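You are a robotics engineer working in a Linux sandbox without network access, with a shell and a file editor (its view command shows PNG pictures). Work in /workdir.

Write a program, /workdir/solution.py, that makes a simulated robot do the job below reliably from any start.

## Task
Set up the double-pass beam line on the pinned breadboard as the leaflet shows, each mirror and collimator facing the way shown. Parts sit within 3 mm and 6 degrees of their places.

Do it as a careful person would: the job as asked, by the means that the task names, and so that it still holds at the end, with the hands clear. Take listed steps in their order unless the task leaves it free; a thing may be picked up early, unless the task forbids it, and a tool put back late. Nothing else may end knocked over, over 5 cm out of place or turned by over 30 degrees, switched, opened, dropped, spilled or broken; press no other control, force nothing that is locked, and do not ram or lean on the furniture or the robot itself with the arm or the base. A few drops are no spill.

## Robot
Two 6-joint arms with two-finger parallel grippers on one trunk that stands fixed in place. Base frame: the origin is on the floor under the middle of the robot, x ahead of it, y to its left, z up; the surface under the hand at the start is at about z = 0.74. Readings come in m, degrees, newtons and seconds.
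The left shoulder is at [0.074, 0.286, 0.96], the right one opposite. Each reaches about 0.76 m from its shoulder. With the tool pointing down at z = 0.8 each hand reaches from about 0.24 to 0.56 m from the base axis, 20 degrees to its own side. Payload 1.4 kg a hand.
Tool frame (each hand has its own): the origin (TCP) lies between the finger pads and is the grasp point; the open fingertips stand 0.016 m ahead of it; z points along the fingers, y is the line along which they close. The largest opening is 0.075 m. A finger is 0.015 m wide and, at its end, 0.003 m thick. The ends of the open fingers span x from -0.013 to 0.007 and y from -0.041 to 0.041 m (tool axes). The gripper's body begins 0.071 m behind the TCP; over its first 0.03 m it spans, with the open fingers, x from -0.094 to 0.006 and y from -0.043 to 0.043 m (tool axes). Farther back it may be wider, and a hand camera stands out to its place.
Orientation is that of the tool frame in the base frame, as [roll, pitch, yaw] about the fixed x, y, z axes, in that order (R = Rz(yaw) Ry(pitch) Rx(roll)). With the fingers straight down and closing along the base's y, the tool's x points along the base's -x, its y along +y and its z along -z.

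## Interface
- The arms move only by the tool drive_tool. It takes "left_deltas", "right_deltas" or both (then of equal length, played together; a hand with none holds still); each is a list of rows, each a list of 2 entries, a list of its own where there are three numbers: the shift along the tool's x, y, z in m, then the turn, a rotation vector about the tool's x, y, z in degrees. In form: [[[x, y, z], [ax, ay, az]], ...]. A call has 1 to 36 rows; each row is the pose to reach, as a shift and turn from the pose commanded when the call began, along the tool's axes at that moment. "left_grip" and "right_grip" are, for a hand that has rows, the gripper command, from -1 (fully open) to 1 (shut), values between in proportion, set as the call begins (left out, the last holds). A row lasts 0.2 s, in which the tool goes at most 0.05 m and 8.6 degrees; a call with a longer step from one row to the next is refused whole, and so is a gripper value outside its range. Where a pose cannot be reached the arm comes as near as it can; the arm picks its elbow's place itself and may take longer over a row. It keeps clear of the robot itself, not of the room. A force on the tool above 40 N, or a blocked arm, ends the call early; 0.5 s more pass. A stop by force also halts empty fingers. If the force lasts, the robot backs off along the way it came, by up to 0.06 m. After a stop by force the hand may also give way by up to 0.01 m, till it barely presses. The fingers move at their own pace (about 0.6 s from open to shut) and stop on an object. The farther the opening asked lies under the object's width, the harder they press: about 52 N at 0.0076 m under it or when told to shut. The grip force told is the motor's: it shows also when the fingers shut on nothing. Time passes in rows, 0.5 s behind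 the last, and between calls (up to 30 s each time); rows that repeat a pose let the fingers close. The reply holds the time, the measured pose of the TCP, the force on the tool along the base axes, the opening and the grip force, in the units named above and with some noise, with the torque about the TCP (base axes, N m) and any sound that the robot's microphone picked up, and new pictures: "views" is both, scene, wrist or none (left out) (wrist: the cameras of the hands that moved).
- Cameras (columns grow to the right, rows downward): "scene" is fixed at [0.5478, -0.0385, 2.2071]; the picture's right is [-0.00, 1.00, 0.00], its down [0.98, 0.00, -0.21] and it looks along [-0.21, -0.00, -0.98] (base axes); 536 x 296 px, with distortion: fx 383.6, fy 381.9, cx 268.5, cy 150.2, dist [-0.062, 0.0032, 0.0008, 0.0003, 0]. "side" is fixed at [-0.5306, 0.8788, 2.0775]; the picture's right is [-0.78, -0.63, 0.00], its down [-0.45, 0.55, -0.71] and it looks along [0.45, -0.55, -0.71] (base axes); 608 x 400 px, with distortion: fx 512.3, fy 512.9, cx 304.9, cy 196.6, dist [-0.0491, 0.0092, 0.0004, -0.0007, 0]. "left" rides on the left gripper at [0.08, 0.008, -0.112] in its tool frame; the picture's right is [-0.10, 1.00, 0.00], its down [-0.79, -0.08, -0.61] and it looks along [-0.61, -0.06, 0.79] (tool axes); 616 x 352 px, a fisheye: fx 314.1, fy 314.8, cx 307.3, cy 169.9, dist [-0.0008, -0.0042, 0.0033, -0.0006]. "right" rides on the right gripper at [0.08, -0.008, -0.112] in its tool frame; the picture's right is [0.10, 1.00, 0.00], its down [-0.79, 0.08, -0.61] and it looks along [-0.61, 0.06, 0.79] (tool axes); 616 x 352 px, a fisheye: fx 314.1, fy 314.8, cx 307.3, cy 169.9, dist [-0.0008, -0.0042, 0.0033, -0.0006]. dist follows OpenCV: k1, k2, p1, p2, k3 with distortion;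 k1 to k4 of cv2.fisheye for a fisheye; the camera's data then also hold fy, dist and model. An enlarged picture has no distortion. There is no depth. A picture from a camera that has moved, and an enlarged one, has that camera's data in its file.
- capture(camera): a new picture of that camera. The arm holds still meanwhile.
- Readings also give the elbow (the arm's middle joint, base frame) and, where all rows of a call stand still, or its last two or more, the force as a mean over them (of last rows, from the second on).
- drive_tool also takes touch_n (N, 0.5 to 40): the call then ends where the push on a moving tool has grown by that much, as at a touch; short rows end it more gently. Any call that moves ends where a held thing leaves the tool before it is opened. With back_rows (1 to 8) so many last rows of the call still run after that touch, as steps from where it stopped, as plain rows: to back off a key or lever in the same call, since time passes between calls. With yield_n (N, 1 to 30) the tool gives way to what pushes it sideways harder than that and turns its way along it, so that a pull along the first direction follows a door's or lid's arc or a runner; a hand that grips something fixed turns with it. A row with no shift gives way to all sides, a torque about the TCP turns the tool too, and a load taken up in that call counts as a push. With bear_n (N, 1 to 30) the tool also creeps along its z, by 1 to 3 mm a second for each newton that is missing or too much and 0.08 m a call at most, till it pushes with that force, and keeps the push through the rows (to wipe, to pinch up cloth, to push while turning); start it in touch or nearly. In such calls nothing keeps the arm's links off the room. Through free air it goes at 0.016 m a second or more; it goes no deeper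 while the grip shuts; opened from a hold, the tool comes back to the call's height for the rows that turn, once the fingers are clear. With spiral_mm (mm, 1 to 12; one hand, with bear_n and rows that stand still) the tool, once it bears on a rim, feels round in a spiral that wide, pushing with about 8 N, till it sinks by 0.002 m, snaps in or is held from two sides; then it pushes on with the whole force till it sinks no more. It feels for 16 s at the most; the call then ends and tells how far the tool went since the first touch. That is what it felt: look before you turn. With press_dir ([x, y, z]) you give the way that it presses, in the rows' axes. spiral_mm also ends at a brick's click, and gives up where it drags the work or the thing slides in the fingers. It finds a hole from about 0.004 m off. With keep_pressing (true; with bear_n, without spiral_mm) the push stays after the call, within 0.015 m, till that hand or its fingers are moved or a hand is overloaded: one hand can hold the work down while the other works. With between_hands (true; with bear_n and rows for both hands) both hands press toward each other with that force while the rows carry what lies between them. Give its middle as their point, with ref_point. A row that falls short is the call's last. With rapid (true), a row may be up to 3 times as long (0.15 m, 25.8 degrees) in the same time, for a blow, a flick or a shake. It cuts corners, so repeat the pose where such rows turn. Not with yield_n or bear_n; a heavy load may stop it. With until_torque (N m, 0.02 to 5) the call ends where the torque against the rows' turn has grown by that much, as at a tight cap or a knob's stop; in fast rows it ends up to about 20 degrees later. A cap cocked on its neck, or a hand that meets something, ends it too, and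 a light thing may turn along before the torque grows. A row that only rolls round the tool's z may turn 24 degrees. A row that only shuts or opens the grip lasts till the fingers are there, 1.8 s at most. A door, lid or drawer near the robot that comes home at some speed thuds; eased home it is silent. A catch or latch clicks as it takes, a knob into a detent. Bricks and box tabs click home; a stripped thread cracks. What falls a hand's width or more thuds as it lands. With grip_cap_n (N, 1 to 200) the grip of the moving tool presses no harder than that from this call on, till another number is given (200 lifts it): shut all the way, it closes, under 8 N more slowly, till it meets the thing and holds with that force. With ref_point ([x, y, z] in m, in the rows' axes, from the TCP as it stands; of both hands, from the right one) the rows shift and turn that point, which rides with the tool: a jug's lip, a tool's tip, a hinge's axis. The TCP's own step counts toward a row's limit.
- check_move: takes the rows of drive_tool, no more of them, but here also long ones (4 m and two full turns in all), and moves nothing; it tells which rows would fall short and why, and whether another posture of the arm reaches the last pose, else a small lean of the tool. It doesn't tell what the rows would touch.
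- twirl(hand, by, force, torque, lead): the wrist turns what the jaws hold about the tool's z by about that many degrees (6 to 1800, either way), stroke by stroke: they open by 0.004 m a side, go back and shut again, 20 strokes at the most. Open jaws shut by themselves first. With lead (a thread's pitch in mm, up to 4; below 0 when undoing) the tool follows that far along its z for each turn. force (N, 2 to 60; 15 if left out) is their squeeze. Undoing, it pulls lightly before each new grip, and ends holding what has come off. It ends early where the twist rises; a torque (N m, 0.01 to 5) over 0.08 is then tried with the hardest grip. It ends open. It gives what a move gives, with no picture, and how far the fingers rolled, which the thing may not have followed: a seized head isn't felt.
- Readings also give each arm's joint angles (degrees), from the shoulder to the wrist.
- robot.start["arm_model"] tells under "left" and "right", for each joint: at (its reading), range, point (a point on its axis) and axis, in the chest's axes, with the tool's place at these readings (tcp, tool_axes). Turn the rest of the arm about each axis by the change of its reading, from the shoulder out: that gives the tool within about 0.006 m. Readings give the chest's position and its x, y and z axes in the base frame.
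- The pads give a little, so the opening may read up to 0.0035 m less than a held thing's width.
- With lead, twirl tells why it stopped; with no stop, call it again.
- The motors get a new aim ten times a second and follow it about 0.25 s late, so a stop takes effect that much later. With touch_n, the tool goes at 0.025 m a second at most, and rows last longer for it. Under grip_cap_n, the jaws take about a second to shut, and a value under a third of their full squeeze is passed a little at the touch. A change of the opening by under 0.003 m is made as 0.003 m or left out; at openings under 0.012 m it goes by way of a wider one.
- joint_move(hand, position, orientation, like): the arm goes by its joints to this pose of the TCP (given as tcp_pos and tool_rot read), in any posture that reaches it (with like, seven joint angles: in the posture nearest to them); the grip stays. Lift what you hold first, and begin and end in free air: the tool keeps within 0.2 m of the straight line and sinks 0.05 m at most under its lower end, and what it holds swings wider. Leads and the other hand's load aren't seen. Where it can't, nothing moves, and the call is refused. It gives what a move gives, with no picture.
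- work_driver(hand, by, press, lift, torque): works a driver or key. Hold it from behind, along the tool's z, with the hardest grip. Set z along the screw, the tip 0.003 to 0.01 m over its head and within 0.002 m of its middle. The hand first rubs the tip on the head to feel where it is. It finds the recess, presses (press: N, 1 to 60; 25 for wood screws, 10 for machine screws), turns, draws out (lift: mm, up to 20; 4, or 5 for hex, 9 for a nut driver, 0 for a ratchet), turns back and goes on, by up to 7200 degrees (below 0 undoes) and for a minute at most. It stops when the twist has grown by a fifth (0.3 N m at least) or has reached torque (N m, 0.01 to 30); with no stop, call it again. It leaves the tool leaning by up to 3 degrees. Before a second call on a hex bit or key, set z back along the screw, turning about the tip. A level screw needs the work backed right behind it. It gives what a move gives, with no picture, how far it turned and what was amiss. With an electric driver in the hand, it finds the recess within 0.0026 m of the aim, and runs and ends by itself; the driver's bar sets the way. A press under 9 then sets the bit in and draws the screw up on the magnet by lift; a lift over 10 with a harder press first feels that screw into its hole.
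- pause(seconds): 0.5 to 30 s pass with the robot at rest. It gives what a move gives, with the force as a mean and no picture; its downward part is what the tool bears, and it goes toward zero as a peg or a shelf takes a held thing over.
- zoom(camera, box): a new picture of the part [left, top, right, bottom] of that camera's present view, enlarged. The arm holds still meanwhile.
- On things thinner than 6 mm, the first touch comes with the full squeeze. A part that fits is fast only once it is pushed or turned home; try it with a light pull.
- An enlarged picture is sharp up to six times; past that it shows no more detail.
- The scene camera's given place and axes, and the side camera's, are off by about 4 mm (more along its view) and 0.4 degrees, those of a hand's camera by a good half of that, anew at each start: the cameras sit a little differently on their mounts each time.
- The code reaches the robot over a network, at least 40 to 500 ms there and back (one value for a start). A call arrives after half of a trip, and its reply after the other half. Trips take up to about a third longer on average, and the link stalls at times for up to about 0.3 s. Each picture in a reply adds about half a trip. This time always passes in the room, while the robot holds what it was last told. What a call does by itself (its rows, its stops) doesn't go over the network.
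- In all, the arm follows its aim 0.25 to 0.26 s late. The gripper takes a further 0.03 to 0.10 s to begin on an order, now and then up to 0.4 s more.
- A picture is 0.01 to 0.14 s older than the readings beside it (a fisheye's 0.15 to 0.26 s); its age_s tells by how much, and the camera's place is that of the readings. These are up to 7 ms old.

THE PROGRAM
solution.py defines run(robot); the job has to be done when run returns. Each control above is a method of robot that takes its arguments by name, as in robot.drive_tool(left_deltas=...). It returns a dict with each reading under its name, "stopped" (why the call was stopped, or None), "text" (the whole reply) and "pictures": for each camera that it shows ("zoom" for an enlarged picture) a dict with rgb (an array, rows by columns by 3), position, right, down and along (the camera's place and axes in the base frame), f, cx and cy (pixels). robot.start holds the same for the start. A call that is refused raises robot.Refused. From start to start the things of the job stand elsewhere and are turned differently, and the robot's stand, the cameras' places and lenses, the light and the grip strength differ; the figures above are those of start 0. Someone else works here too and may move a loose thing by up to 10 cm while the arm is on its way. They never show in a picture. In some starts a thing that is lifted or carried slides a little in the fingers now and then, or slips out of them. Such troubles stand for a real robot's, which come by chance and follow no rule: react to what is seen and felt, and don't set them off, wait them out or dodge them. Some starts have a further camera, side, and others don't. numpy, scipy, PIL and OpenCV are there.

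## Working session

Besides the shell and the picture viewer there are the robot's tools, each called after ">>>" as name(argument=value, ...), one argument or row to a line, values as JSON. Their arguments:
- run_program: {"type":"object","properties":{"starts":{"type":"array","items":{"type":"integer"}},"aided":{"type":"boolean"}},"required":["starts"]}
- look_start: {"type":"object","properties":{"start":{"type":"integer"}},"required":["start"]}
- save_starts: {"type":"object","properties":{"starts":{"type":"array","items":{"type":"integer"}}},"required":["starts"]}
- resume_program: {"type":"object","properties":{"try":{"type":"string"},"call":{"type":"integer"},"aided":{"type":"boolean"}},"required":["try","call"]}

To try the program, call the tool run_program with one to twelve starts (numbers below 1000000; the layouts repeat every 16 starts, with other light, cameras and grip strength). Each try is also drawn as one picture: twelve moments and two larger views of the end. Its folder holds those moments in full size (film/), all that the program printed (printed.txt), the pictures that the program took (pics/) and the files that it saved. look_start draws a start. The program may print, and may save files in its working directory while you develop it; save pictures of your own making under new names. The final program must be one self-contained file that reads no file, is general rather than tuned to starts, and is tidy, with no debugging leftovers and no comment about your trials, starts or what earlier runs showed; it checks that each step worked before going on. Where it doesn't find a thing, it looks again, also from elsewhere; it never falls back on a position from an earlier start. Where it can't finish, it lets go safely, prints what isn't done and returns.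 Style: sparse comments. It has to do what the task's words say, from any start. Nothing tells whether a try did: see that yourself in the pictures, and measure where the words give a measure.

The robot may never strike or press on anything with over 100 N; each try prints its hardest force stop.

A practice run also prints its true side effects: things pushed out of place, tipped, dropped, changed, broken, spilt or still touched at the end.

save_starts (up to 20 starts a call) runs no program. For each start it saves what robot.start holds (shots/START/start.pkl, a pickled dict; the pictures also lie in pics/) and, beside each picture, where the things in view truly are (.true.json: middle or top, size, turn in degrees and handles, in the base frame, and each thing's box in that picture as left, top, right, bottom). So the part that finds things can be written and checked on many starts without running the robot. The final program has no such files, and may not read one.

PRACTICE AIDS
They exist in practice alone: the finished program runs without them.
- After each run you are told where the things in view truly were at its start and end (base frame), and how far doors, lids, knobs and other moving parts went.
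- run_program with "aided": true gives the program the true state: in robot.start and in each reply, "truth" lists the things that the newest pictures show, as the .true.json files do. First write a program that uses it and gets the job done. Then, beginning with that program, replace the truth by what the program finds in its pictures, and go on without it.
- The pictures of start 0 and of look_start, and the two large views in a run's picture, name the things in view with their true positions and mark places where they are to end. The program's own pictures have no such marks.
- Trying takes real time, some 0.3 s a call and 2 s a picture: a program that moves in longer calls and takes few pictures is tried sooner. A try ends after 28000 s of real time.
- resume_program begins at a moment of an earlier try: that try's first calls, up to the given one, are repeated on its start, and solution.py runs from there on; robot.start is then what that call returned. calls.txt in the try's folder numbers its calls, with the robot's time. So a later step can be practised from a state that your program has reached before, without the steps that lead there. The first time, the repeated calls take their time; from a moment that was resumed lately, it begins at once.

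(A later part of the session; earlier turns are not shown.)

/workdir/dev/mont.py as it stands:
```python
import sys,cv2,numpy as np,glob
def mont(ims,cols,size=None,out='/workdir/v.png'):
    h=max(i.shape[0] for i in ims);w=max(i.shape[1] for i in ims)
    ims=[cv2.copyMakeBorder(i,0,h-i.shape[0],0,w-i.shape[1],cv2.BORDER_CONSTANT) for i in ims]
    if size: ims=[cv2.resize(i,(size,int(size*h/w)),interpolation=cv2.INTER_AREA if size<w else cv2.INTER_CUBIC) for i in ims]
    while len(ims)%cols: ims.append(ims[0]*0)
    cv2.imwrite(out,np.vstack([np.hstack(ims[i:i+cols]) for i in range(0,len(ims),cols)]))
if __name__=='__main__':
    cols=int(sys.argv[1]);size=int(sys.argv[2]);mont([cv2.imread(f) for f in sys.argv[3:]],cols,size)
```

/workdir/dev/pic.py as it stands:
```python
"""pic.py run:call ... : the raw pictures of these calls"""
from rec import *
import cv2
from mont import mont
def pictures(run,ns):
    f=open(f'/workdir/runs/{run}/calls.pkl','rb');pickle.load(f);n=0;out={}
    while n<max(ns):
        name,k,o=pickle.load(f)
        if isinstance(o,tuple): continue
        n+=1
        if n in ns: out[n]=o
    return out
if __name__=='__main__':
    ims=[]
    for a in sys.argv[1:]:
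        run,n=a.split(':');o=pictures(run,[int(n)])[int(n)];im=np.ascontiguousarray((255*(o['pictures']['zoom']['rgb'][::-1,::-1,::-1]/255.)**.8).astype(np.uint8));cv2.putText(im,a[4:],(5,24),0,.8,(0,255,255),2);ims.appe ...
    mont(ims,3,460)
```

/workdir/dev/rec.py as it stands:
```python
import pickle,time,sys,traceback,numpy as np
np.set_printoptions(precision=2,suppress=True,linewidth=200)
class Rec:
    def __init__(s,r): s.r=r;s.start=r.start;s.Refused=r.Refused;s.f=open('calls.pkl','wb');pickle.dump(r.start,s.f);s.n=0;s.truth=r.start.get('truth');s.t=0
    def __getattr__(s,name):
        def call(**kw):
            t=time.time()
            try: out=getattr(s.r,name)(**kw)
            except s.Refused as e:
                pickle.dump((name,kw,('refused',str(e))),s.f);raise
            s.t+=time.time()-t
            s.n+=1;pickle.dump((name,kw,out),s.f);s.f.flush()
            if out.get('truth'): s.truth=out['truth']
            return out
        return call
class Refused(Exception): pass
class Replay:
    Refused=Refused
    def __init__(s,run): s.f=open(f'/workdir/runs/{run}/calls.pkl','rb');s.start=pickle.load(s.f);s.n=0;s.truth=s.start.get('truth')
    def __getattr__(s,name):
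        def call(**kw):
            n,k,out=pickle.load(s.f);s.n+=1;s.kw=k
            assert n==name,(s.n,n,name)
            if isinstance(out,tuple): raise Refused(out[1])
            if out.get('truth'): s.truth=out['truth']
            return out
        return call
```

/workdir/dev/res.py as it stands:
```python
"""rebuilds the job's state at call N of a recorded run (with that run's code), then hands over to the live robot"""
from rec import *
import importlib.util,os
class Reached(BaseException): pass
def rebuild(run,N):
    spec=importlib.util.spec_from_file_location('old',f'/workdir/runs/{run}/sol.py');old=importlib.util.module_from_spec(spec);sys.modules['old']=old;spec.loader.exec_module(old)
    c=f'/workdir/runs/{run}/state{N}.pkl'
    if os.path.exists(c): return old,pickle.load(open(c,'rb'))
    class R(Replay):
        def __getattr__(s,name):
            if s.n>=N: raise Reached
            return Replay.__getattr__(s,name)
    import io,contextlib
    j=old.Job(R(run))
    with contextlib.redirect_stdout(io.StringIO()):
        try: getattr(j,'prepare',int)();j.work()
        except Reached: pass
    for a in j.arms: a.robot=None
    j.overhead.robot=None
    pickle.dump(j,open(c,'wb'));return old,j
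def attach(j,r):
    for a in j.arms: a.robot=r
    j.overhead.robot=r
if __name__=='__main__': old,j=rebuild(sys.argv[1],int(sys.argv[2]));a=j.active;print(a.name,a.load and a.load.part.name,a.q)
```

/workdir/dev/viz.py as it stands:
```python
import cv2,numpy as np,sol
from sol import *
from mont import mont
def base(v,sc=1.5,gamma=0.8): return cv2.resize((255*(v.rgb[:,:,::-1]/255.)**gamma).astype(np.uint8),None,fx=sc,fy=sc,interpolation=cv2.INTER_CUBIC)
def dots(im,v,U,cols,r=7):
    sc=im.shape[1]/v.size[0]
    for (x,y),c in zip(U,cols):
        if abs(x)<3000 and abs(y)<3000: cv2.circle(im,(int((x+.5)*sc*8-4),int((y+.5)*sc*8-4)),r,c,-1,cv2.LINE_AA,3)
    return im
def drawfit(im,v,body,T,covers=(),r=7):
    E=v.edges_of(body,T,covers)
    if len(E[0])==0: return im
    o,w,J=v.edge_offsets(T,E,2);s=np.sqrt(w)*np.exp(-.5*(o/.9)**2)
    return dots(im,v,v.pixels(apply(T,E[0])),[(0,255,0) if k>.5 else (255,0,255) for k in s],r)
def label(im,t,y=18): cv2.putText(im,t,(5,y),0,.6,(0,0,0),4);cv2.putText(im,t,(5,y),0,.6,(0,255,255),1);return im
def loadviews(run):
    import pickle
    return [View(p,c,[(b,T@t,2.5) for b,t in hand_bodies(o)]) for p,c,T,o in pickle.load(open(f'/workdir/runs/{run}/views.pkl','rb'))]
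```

View /workdir/v.png

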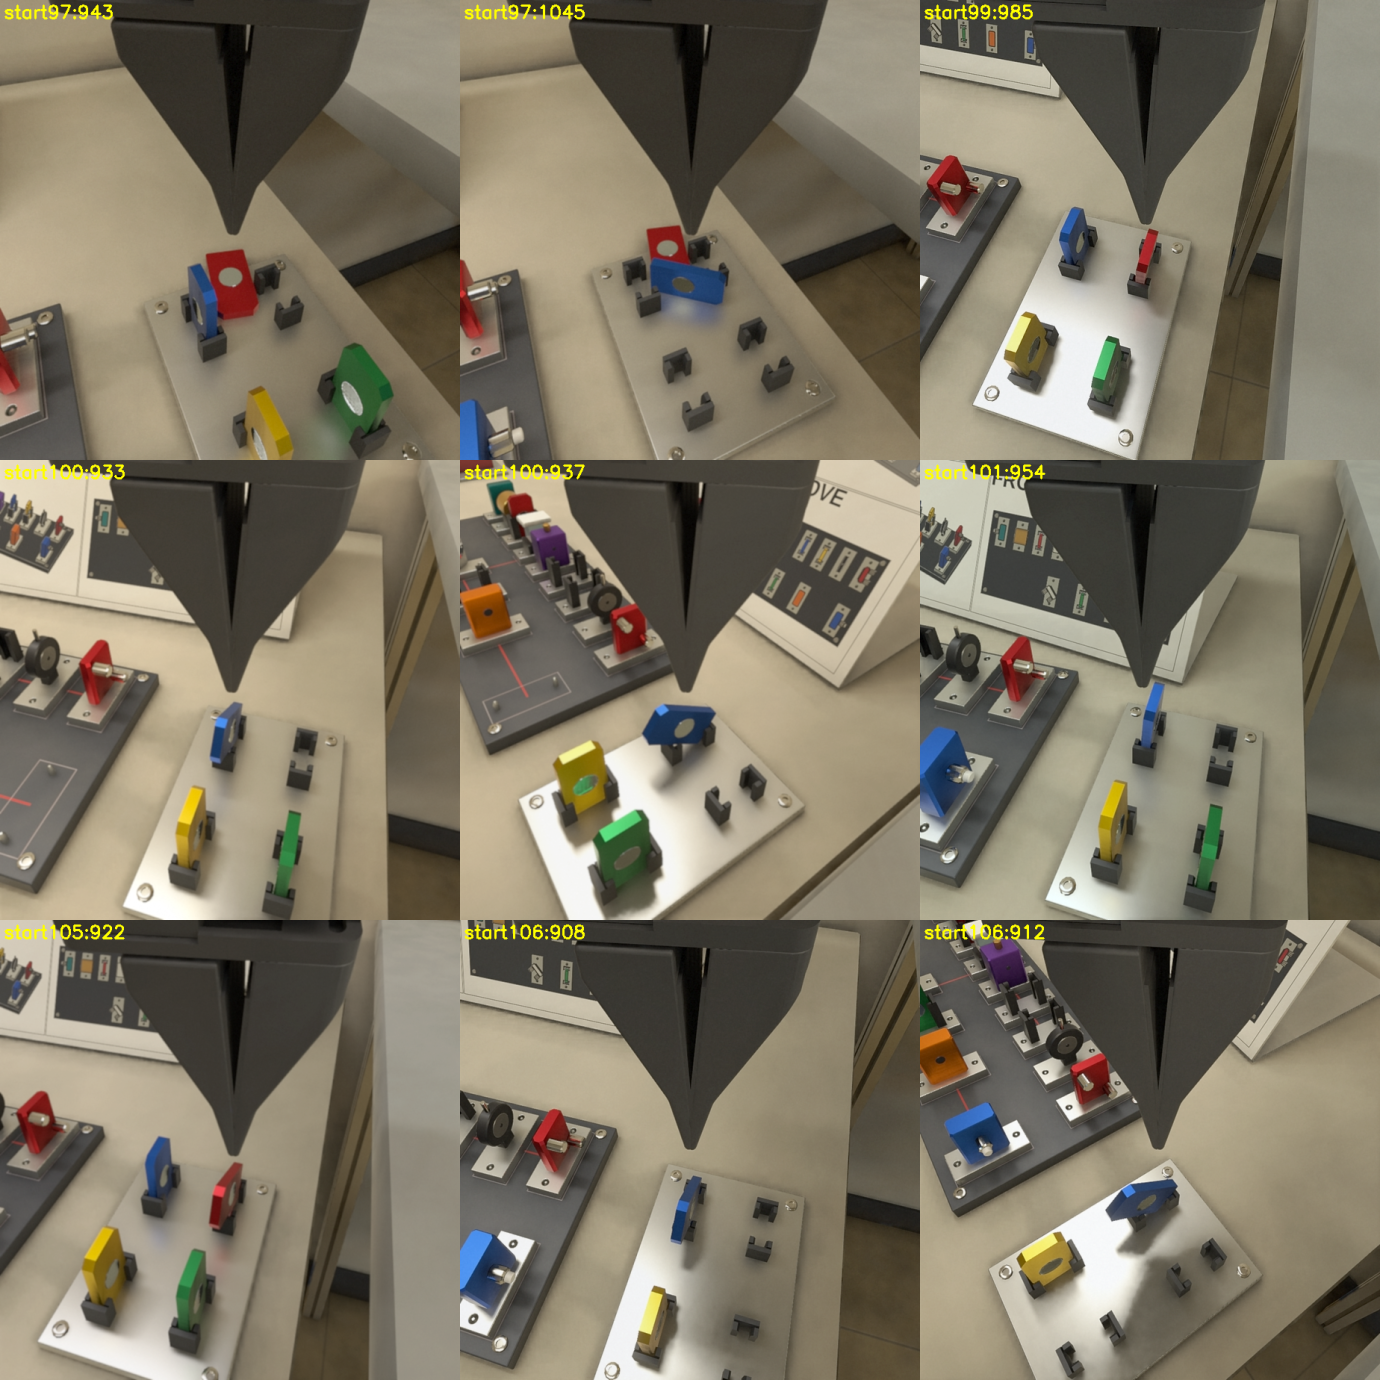

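```bash
cd /workdir; for a in "96 iris" "96 end" "100 output" "107 iris"; do set -- $a; echo "=== $a"; grep -E "$2" runs/027_start$1/log.txt | grep -E "DROPPED|identify.*\] \(|VERIFY|CARRY|!!|sight" | sed -E 's/\[.[a-z]+ ?[a-z]*.(, .[a-z ]+.)*\]//' | cut -c1-150 | head -24; done; echo; grep -B6 "left the tool" runs/027_start*/log.txt | grep -E "CARRY|grip|left the" | cut -c1-150
```

```text
=== 96 iris
== CARRY ('iris>None l c2.7 tilt40/40 w7 room11/67', 'rest', 0, 0, [112.0, 137.0])
[376 657s]  sight iris 0.65 [0.09 0.41 0.03 0.12 0.39 0.17] z -12.2
[379 661s]  sight iris 0.68 [ 1.01 -0.29  0.49 -0.12 -0.4  -0.09] z -11.7
[388 674s]  DROPPED iris from 69 at [114. 137.]
[424 706s]  sight iris 0.10 [ 2.15 -0.73 -0.06  0.02  0.11 -3.22] z -12.0
[424 707s] !! verify: the iris is not where it was seen
[444 742s]  identify [ 95. 383.]  ('iris', array([ 55., 402.,  16.]), 2, 0.54)
[446 745s]  sight iris 0.10 [-1.76  0.04  0.48 -0.19 -0.48  3.87] z 15.6
[446 746s] !! verify: the iris is not where it was seen
[511 853s]  identify [-108.  195.]  ('splitter', array([-136.,  198.,   -2.]), 1, 0.7)
[553 936s]  identify [ 95. 383.]  ('iris', array([ 56., 402.,  13.]), 2, 0.55)
[555 939s]  sight iris 0.18 [-0.38  0.75  0.62  0.82 -2.53  1.04] z 13.9
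[555 941s] !! verify: the iris is not where it was seen
[660 1120s]  identify [ 71. 338.]  ('end mirror', array([ 48., 347.,  -1.]), 1, 0.53)
[874 1591s]  identify [  31. -314.]  ('red frame', array([  31., -313.,   -6.]), 0, 0.9)
[905 1656s]  identify [ 98. 383.]  ('iris', array([ 57., 402.,  14.]), 3, 0.55)
[907 1659s]  sight iris 0.07 [ 2.09 -0.73 -2.39  0.74 -0.18  3.15] z 15.6
[907 1660s] !! verify: the iris is not where it was seen
[990 1796s]  identify [-149. -311.]  ('green frame', array([-174., -321.,   -8.]), 1, 0.97)
[1037 1893s]  identify [ 98. 383.]  ('iris', array([ 56., 402.,  14.]), 2, 0.53)
[1039 1897s]  sight iris 0.08 [-1.35  0.6  -1.29 -0.35 -0.09  3.69] z 15.6
[1039 1897s] !! verify: the iris is not where it was seen
[1257 2422s]  identify [ 98. 383.]  ('iris', array([ 57., 402.,  13.]), 2, 0.55)
[1259 2425s]  sight iris 0.07 [-1.83  1.18 -2.56 -0.89  2.    2.47] z 15.6
=== 96 end
== CARRY ('end mirr>None l c2.0 tilt10/10 w28 room77/48', 'rest', 0, 0, [14.0, 335.0])
[614 1075s]  sight end mirror 0.72 [-0.33 -1.51 -1.46 -0.13  0.08 -0.23] z -13.6
[617 1079s]  sight end mirror 0.67 [-0.14  0.21 -0.04  0.02 -0.09  0.  ] z -13.6
[622 1085s]  DROPPED end mirror from 35 at [ 14. 337.]
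[660 1120s]  identify [ 71. 338.]  ('end mirror', array([ 48., 347.,  -1.]), 1, 0.53)
[662 1124s]  sight end mirror 0.59 [ 0.83  2.07 -0.26  1.12 -0.07  0.72] z -0.1
[662 1125s]  VERIFY end mirror True
[1189 2306s]  sight end mirror 0.60 [0.1  0.15 0.16 0.04 0.08 0.14] z -0.0
[1189 2306s]  VERIFY end mirror True
[1281 2492s]  sight end mirror 0.58 [ 0.07 -0.51 -0.06 -0.1  -0.06 -0.18] z 0.0
[1281 2493s]  VERIFY end mirror True
[1368 2637s]  sight end mirror 0.59 [ 0.02 -0.21 -0.19  0.13  0.02  0.09] z 0.1
[1368 2638s]  VERIFY end mirror True
[1455 2782s]  sight end mirror 0.59 [-0.07 -0.24  0.14  0.05 -0.01  0.08] z -0.0
[1455 2782s]  VERIFY end mirror True
=== 100 output
== CARRY ('output c>12 r c0.6 tilt20/20 w30 room34/52', 'rest', 0, 0, [-211.0, -313.0])
[632 1068s]  sight output collimator 0.63 [ 1.91 -2.26 -0.59 -0.05  0.47 -0.97] z -12.6
[635 1072s]  sight output collimator 0.67 [-0.32  0.71  0.44 -0.09  0.01  0.1 ] z -12.2
[642 1082s]  DROPPED output collimator from 54 at [-212. -315.]
[690 1133s]  identify [  53. -240.]  ('output collimator', array([  36., -240.,   26.]), 4, 0.59)
[692 1137s]  sight output collimator 0.01 [-0.33 -0.85  0.08 -1.35 -2.26 -0.28] z 25.4
[692 1138s] !! verify: the output collimator is not where it was seen
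[697 1146s]  identify [-182. -338.]  ('output collimator', array([-155., -345.,   -0.]), 7, 0.61)
[699 1149s]  sight output collimator 0.64 [-1.16  0.07  0.33  0.23 -0.12  1.21] z 0.6
[699 1149s]  VERIFY output collimator True
== CARRY ('output c>None r c8.2 tilt50/36 w46 room15/36 skew-15', 'rest', 7, 7, [-174.0, -359.0])
[804 1391s]  sight output collimator 0.57 [-1.18 -2.49  0.54  0.01 -0.69 -0.39] z 1.7
[807 1397s]  sight output collimator 0.68 [-0.27  3.02  0.31  0.19  0.67  0.58] z 1.9
== CARRY ('output c>None r c2.1 tilt33/51 w30 room39/29', 'rest', 7, 0, [-200.0, -205.0])
[821 1446s]  sight output collimator 0.39 [   0.35    1.92   -3.57    0.74    5.42 -179.43] z 0.9
[824 1451s]  sight output collimator 0.82 [  0.06   0.54  -0.29  -0.15   0.15 179.57] z -0.0
== CARRY ('output c>None r c3.7 tilt32/51 w54 room47/28', 'rest', 1, 0, [-201.0, -195.0])
[828 1471s]  sight output collimator 0.65 [   1.14   -0.03   -0.2     1.82    0.11 -178.31] z 1.1
== CARRY ('output c>None r c2.1 tilt33/51 w30 room40/29', 'rest', 7, 0, [-200.0, -195.0])
[832 1486s]  sight output collimator 0.83 [  1.59  -0.42   0.06  -1.88  -0.22 179.22] z -0.4
== CARRY ('output c>None r c3.7 tilt31/51 w54 room48/28', 'rest', 1, 0, [-201.0, -195.0])
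[836 1520s]  sight output collimator 0.65 [   1.61    0.09    0.16    1.92    0.22 -179.23] z 1.1
== CARRY ('output c>None r c2.1 tilt33/51 w30 room40/29', 'rest', 7, 0, [-200.0, -196.0])
[840 1536s]  sight output collimator 0.83 [  1.1    0.19   0.15  -1.73  -0.33 179.02] z 0.0
=== 107 iris
== CARRY ('iris>7 r c0.6 tilt25/25 w7 room55/33', 'rest', 0, 0, [-199.0, 88.0])
[271 467s]  sight iris 0.73 [-0.98  2.17 -0.62 -0.21 -0.28 -0.06] z -12.7
[274 469s]  sight iris 0.67 [ 0.52 -0.    0.18 -0.01 -0.08 -0.2 ] z -12.5
[281 477s]  DROPPED iris from 27 at [-200.   90.]
[508 803s]  identify [ 106. -331.]  ('iris', array([ 120., -309.,    1.]), 4, 0.65)
[510 806s]  sight iris 0.67 [-0.43 -0.18  0.11 -0.07 -0.61 -1.25] z 1.3
[510 806s]  VERIFY iris True
[1066 1830s]  sight iris 0.60 [ 0.02  1.3  -0.02  0.71  0.95  3.4 ] z 1.2
[1066 1830s]  VERIFY iris True
[1092 1888s]  sight iris 0.65 [-0.59 -0.55  0.62 -0.27  0.05 -1.41] z 1.5
[1092 1888s]  VERIFY iris True
[1118 1944s]  sight iris 0.65 [-0.22 -0.42  0.01 -0.11 -0.1  -0.24] z 1.7
[1118 1944s]  VERIFY iris True
[1144 1997s]  sight iris 0.67 [-0.25 -0.31 -0.46 -0.07 -0.19 -0.37] z 2.1
[1144 1997s]  VERIFY iris True

runs/027_start107/log.txt:[407 707s] !! survey: the right arm was stopped: stopped in row 17 (right hand): the held thing left the tool; the commanded
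runs/027_start98/log.txt-[664 1160s]  grip 0 -> 13.1
runs/027_start98/log.txt:[665 1162s] !! perform: the right arm was stopped: stopped in row 8 (right hand): the held thing left the tool; the commanded
runs/027_start99/log.txt-[267 418s]  grip 0 -> 13.3
runs/027_start99/log.txt:[269 422s] !! perform: the right arm was stopped: stopped in row 10 (right hand): the held thing left the tool; the commanded
runs/027_start99/log.txt-[639 1063s]  grip 0 -> 13.3
runs/027_start99/log.txt:[640 1066s] !! perform: the right arm was stopped: stopped in row 9 (right hand): the held thing left the tool; the commanded
```

```bash
cd /workdir; grep -n "identify" runs/027_start96/log.txt | head -12 | cut -c1-140; cd dev; python3 pic.py 027_start96:424 027_start96:433 027_start96:446 027_start96:662 027_start107:510 027_start100:832
```

```text
117:[283 464s]  identify [-134.  264.] ['splitter'] ('splitter', array([-158.,  273.,   -1.]), 4, 0.7)
216:[434 723s]  identify [104. 148.] ['iris'] None
217:[436 727s]  identify [104. 148.] ['iris'] None
218:[438 731s]  identify [104. 148.] ['iris'] None
219:[440 735s]  identify [ 95. 383.] ['iris'] None
220:[442 739s]  identify [104. 148.] ['iris'] None
221:[444 742s]  identify [ 95. 383.] ['iris'] ('iris', array([ 55., 402.,  16.]), 2, 0.54)
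224:[449 751s]  identify [-125.  249.] ['iris'] None
225:[452 759s]  identify [  68. -290.] ['iris'] None
226:[454 762s]  identify [  62. -248.] ['iris'] None
227:[456 765s]  identify [ -60. -239.] ['iris'] None
228:[458 768s]  identify [ -12. -236.] ['iris'] NoneTraceback (most recent call last):
  File "/workdir/dev/pic.py", line 16, in <module>
    run,n=a.split(':');o=pictures(run,[int(n)])[int(n)];im=np.ascontiguousarray((255*(o['pictures']['zoom']['rgb'][::-1,::-1,::-1]/255.)**.8).astype(np.uint8));cv2.putText(im,a[4:],(5,24),0,.8,(0,255,255),2);ims.append(im)
                                                                                      ~~~~~~~~~~~~~^^^^^^^^
KeyError: 'zoom'
```

View /workdir/v.png

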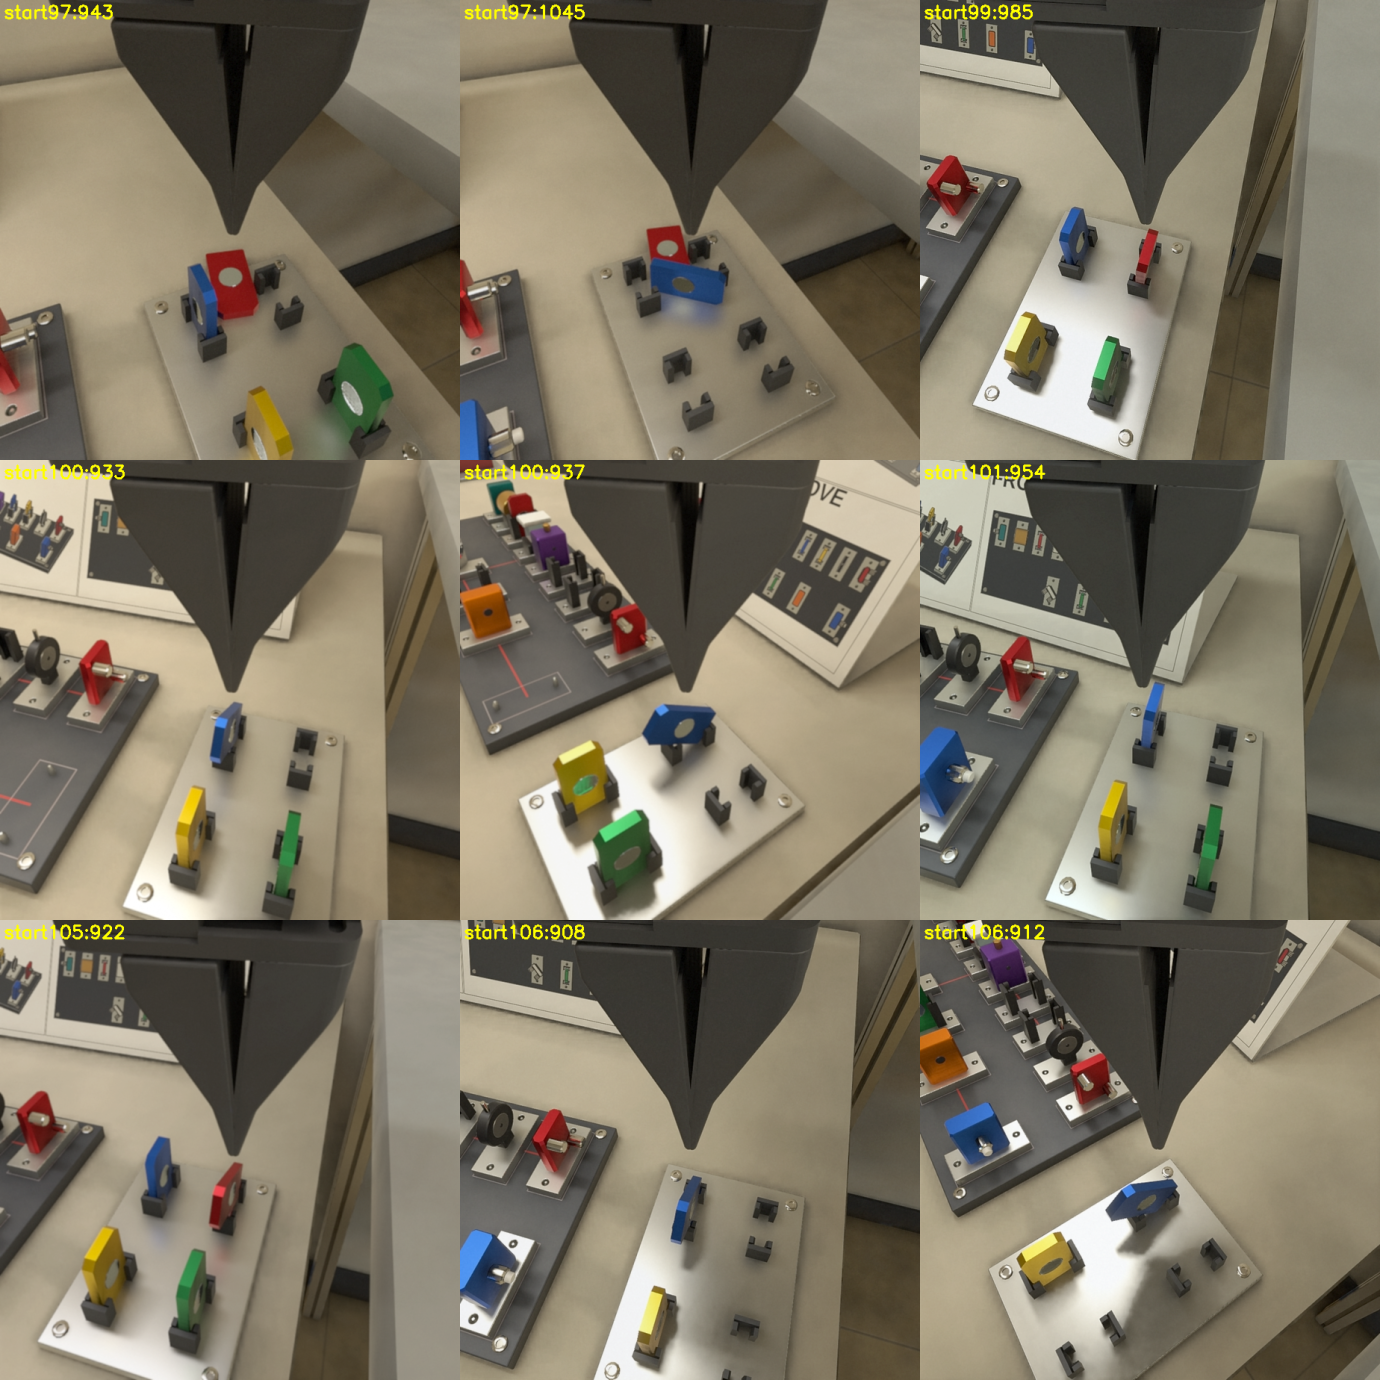

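```bash
cd /workdir/dev; python3 pic.py 027_start96:434 027_start96:438 027_start96:444 027_start96:662 027_start107:510 027_start100:832
```

```text
(no output)
```

View /workdir/v.png

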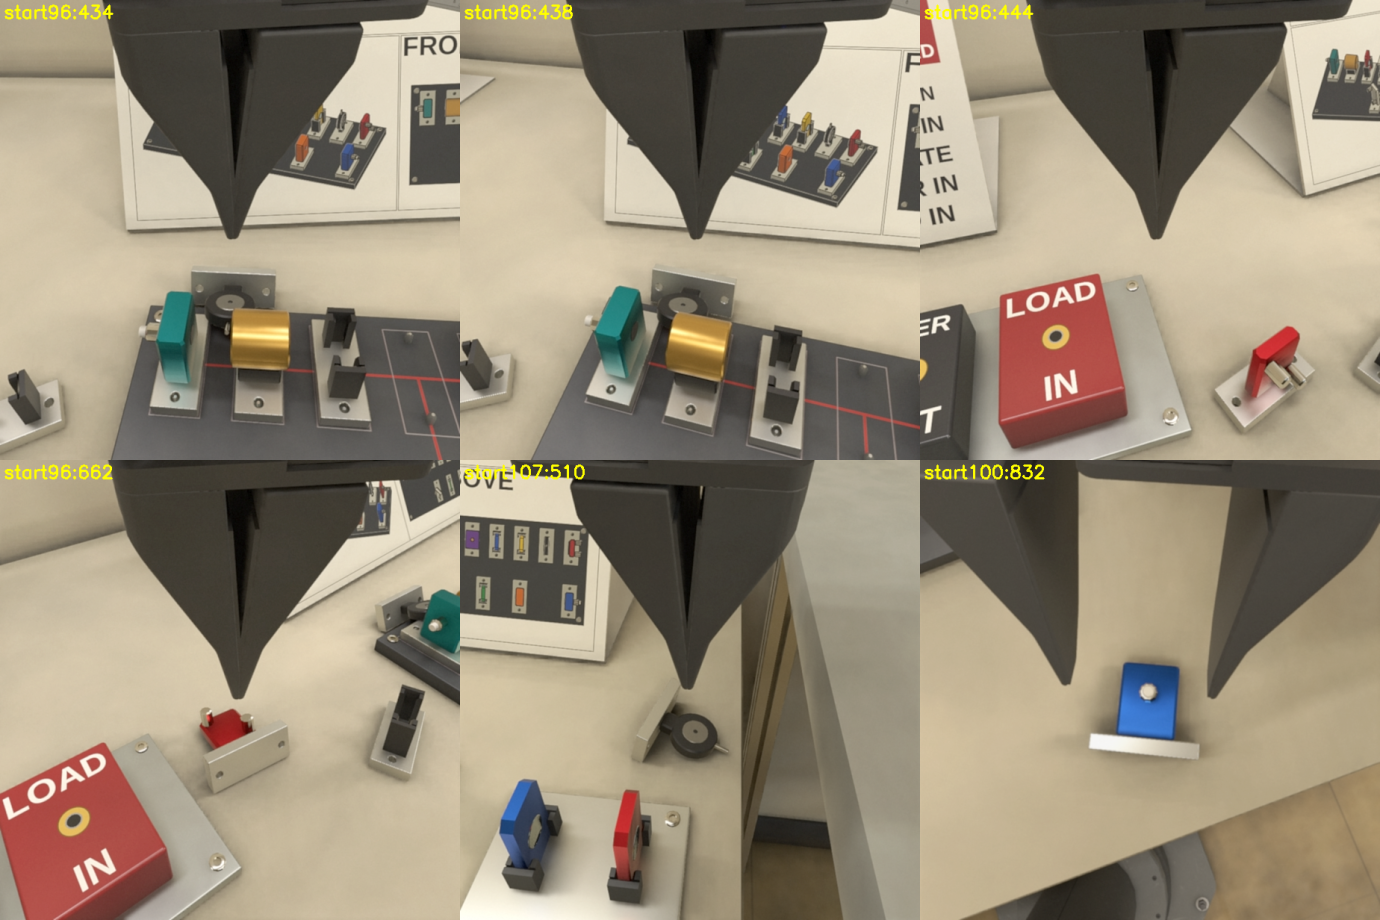

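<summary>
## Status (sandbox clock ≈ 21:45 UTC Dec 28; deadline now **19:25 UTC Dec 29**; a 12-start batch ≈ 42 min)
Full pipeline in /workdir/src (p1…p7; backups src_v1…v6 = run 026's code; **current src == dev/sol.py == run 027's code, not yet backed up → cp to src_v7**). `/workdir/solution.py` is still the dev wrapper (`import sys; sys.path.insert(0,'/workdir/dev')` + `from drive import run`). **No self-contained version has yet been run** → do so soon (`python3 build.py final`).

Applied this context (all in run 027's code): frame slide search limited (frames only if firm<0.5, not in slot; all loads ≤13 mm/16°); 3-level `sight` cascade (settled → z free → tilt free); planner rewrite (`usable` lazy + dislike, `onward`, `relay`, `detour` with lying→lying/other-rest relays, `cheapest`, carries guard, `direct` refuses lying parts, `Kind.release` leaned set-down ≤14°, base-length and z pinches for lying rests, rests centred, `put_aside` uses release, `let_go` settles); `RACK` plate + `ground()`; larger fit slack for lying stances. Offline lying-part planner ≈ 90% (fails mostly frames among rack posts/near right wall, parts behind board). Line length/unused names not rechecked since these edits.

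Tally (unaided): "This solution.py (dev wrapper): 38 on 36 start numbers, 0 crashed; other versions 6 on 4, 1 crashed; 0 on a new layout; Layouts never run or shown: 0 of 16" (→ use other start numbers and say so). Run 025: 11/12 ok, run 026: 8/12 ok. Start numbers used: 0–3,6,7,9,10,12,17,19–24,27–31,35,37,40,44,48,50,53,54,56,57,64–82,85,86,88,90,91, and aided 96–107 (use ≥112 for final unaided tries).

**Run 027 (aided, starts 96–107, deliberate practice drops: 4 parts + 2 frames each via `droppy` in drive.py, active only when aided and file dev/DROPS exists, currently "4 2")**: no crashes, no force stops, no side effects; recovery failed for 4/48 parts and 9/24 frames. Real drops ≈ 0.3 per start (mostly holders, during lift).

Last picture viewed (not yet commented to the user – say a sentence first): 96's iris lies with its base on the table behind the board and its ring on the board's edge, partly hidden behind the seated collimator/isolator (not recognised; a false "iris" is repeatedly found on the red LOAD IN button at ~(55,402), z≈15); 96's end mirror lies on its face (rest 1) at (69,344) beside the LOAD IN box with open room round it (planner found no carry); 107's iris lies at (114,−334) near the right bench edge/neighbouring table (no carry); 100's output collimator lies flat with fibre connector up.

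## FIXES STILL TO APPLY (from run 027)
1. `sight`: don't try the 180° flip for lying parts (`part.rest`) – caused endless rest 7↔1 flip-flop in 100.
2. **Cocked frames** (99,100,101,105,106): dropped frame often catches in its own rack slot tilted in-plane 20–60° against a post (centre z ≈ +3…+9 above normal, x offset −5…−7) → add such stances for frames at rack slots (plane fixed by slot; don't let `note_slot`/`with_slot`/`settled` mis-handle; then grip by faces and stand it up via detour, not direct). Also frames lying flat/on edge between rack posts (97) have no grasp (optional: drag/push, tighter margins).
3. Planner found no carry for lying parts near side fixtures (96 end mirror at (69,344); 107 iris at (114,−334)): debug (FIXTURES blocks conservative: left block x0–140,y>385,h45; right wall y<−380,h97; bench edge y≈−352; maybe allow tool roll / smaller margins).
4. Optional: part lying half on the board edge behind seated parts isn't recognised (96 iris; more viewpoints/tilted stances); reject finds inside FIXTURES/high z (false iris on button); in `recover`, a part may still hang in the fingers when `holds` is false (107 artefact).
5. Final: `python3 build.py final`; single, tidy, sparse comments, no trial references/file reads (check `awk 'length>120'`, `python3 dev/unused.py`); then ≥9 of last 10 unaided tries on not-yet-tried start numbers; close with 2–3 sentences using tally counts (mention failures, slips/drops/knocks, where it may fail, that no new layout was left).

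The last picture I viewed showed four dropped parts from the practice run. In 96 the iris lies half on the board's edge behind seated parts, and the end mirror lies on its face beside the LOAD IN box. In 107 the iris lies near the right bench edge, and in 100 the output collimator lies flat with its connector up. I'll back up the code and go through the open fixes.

```bash
cd /workdir; cp -r src src_v7; ls; wc -l src/*; cat build.py; cat dev/sub.py; cat dev/drive.py
```

```text
build.py
dev
lay.py
m_left.png
m_right.png
m_scene.png
m_side.png
pics
runs
shots
solution.py
src
src_v1
src_v2
src_v3
src_v4
src_v5
src_v6
src_v7
start0
v.png
v2.png
v3.png
  207 src/p1_geom.py
  322 src/p2_models.py
  314 src/p3_arm.py
  187 src/p4a_vision.py
  160 src/p4b_find.py
  274 src/p5_plan.py
  171 src/p6_job.py
  343 src/p7_work.py
 1978 total
import sys,glob
src=''.join(open(f).read() for f in sorted(glob.glob('/workdir/src/p*.py')))
open('/workdir/dev/sol.py','w').write(src)
if 'final' in sys.argv: open('/workdir/solution.py','w').write(src)
def sub(f,a,b):
    f='/workdir/src/'+[n for n in __import__('os').listdir('/workdir/src') if n.startswith(f)][0]
    s=open(f).read();assert s.count(a)==1,(f,a,s.count(a));open(f,'w').write(s.replace(a,b))
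def cut(f,a,b,new):
    f='/workdir/src/'+[n for n in __import__('os').listdir('/workdir/src') if n.startswith(f)][0]
    s=open(f).read();assert s.count(a)==1,(f,a,s.count(a));i=s.index(a);j=s.index(b,i+1) if b else len(s);open(f,'w').write(s[:i]+new+s[j:])
"""development wrapper: logs the job's steps, draws its sightings"""
from rec import *
import sol,os
from sol import *
from viz import *
def hook(cls,name,after):
    f=getattr(cls,name)
    def g(*a,**k):
        try: out=f(*a,**k)
        except Trouble as e: say(f'!! {name}: {e}');raise
        after(out,*a,**k);return out
    setattr(cls,name,g)
S={}
def say(*a): print(f"[{S['r'].n} {time.time()-S['t']:.0f}s]",*a,file=S['log'],flush=True)
def setup(r,logname='log.txt'):
    S.update(r=r,t=time.time(),log=open(logname,'w'))
    from t6 import desc
    hook(Bench,'next_carry',lambda c,b: say('\n== CARRY',(desc(c),'rest',c.part.rest,Part(c.part.name,c.goal).rest,c.part.middle[:2].round().tolist()) if c else None))
    hook(Job,'survey',lambda o,j,*a: say('survey missing',j.bench.missing(),[(p.name[:6],*p.T[:2,3].round().astype(int).tolist(),round(heading(p.T)),round(float(p.score),2)) for p in j.bench.parts if p.station is None]))
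    hook(Job,'identify',lambda o,j,v,p,n,c: c and say(' identify',p[:2].round(),n,o and (o.name,o.T[:3,3].round(),o.rest,round(float(o.score),2))))
    hook(Job,'verify',lambda o,j,p: say(' VERIFY',p.name,p in j.bench.parts))
    hook(Job,'find_leaflet',lambda o,j: say('leaflet',untwist(j.bench.leaflet[1])))
    hook(Job,'calibrate',lambda o,j,a: say('cal',a.name,a.cal[:6],a.cal[18:24],np.abs(a.board_errors(a.cal,a.sightings)).mean(0)))
    f=Job.sight
    def sight(j,view,part,slack,*a):
        o=f(j,view,part,slack,*a);say(f' sight {part.name} {o.score:.2f}',untwist(inv(part.T)@o.T),'z',o.T[2,3].round(1));return o
    Job.sight=sight
    hook(Arm,'reach',lambda o,a,p,g: say(' reach mm',apply(a.tool(),p)-g,'give %.3f'%a.ways[0,2]))
    h=Arm.home_in
    def hi(a,p,g,t,height=0):
        n=S['r'].n;o=h(a,p,g,t,height);say(' home_in',o,S['r'].n-n,'nudges',(a.swung(a.steer(a.q,p,g),height,p)-a.q)[STEERED]);return o
    Arm.home_in=hi
    hook(Arm,'grip',lambda o,a,w: say(f' grip {w:.0f} -> {a.opening:.1f}'))
    g=Job.sight_load
    def sl(j,arm):
        L=arm.load;an=L.anchor;h=L.hold;v=g(j,arm)
        def d(h): return np.r_[h[:3,3]-an[:3,3],untwist(h@inv(an))[3:]].round(1).tolist()
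        say(f' load {L.score:.2f}',d(L.hold),'SLID' if L.anchor is not an else '','UNSEEN' if L.hold is h else '');return v
    Job.sight_load=sl
    hook(Job,'sight_board',lambda o,j,a,v: len(a.sightings)>12 and say(' board',(f'{o.score:.2f} n{o.count}',untwist(o.T).round(2).tolist(),np.sqrt(o.cov.diagonal()).round(2).tolist()) if o else None))
    hook(Job,'sight_goal',lambda o,j,a,goal: say(' off goal',untwist(inv(goal)@a.load.part.T),'corr',None if o is None else apply(o,goal[:3,3])-goal[:3,3]))
    hook(Arm,'shake',lambda o,a,p,g,f: say(' shake',apply(a.tool(),p)-g))
    hook(Job,'press',lambda o,*a: say(' PRESS',o))
    hook(Job,'judge',lambda o,j,v,p,k: say(' JUDGE',p.name,k,p.station,o))
    hook(Job,'inspect',lambda o,j: say('INSPECTED undone',[n for n,_ in j.bench.undone()]))
    for n in('perform','recover','work'): hook(Job,n,lambda *a:None)
def droppy(r,parts=4,frames=2):
    """practice only: lets chosen parts fall on their first lift"""
    rng=np.random.default_rng(int(r.start['pictures']['scene']['rgb'].sum()))
    names=sorted(set(n for n,_ in STATIONS[:PINNED]))+['holder']*2
    todo=list(rng.choice(names,parts,replace=False))+list(rng.choice(list(HOLDER_OF),frames,replace=False))
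    f=Job.pick
    def pick(j,c):
        if c.part.name not in todo or c.part.rest: return f(j,c)
        j.lift=lambda arm: None if arm.load else Job.lift(j,arm)
        try: ok=f(j,c)
        finally: del j.lift
        if not ok: return ok
        todo.remove(c.part.name);h=rng.uniform(25,75);c.arm.rise(h);c.arm.grip(c.width+10);c.arm.grip(0);say(f' DROPPED {c.part.name} from {h:.0f} at',c.part.middle[:2].round())
        raise Trouble('dropped')
    Job.pick=pick
def run(robot):
    r=Rec(robot)
    if os.path.exists('/workdir/dev/DROPS') and r.truth: open('drops.txt','w').write(open('/workdir/dev/DROPS').read());droppy(r,*map(int,open('/workdir/dev/DROPS').read().split()))
    setup(r);open('sol.py','w').write(open(sol.__file__).read())
    try: sol.run(r)
    except Exception: say(traceback.format_exc());print('CRASH',traceback.format_exc()[-300:])
    say('end; robot time',round(r.t))

def resume(robot,run,N,survey=False):
    """goes on from between two carries of an earlier run, with the present code"""
    import subprocess
    c=f'/workdir/runs/{run}/state{N}.pkl'
    if not os.path.exists(c): subprocess.run(['python3','/workdir/dev/res.py',run,str(N)],cwd='/workdir/dev')
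    sys.modules['old']=sol;j=pickle.load(open(c,'rb'));r=Rec(robot);setup(r);open('sol.py','w').write(open(sol.__file__).read());open('from.txt','w').write(c)
    for a in j.arms: a.robot=r;a.blocked=False
    j.overhead.robot=r
    for p in j.bench.parts: p.kind=KINDS[p.name]
    f=j.survey
    def once(*a): j.survey=f
    if not survey: j.survey=once
    try:
        try: j.work()
        except Trouble as e: print(e)
        j.finish()
    except Exception: say(traceback.format_exc());print('CRASH',traceback.format_exc()[-300:])
    say('end; robot time',round(r.t))
```

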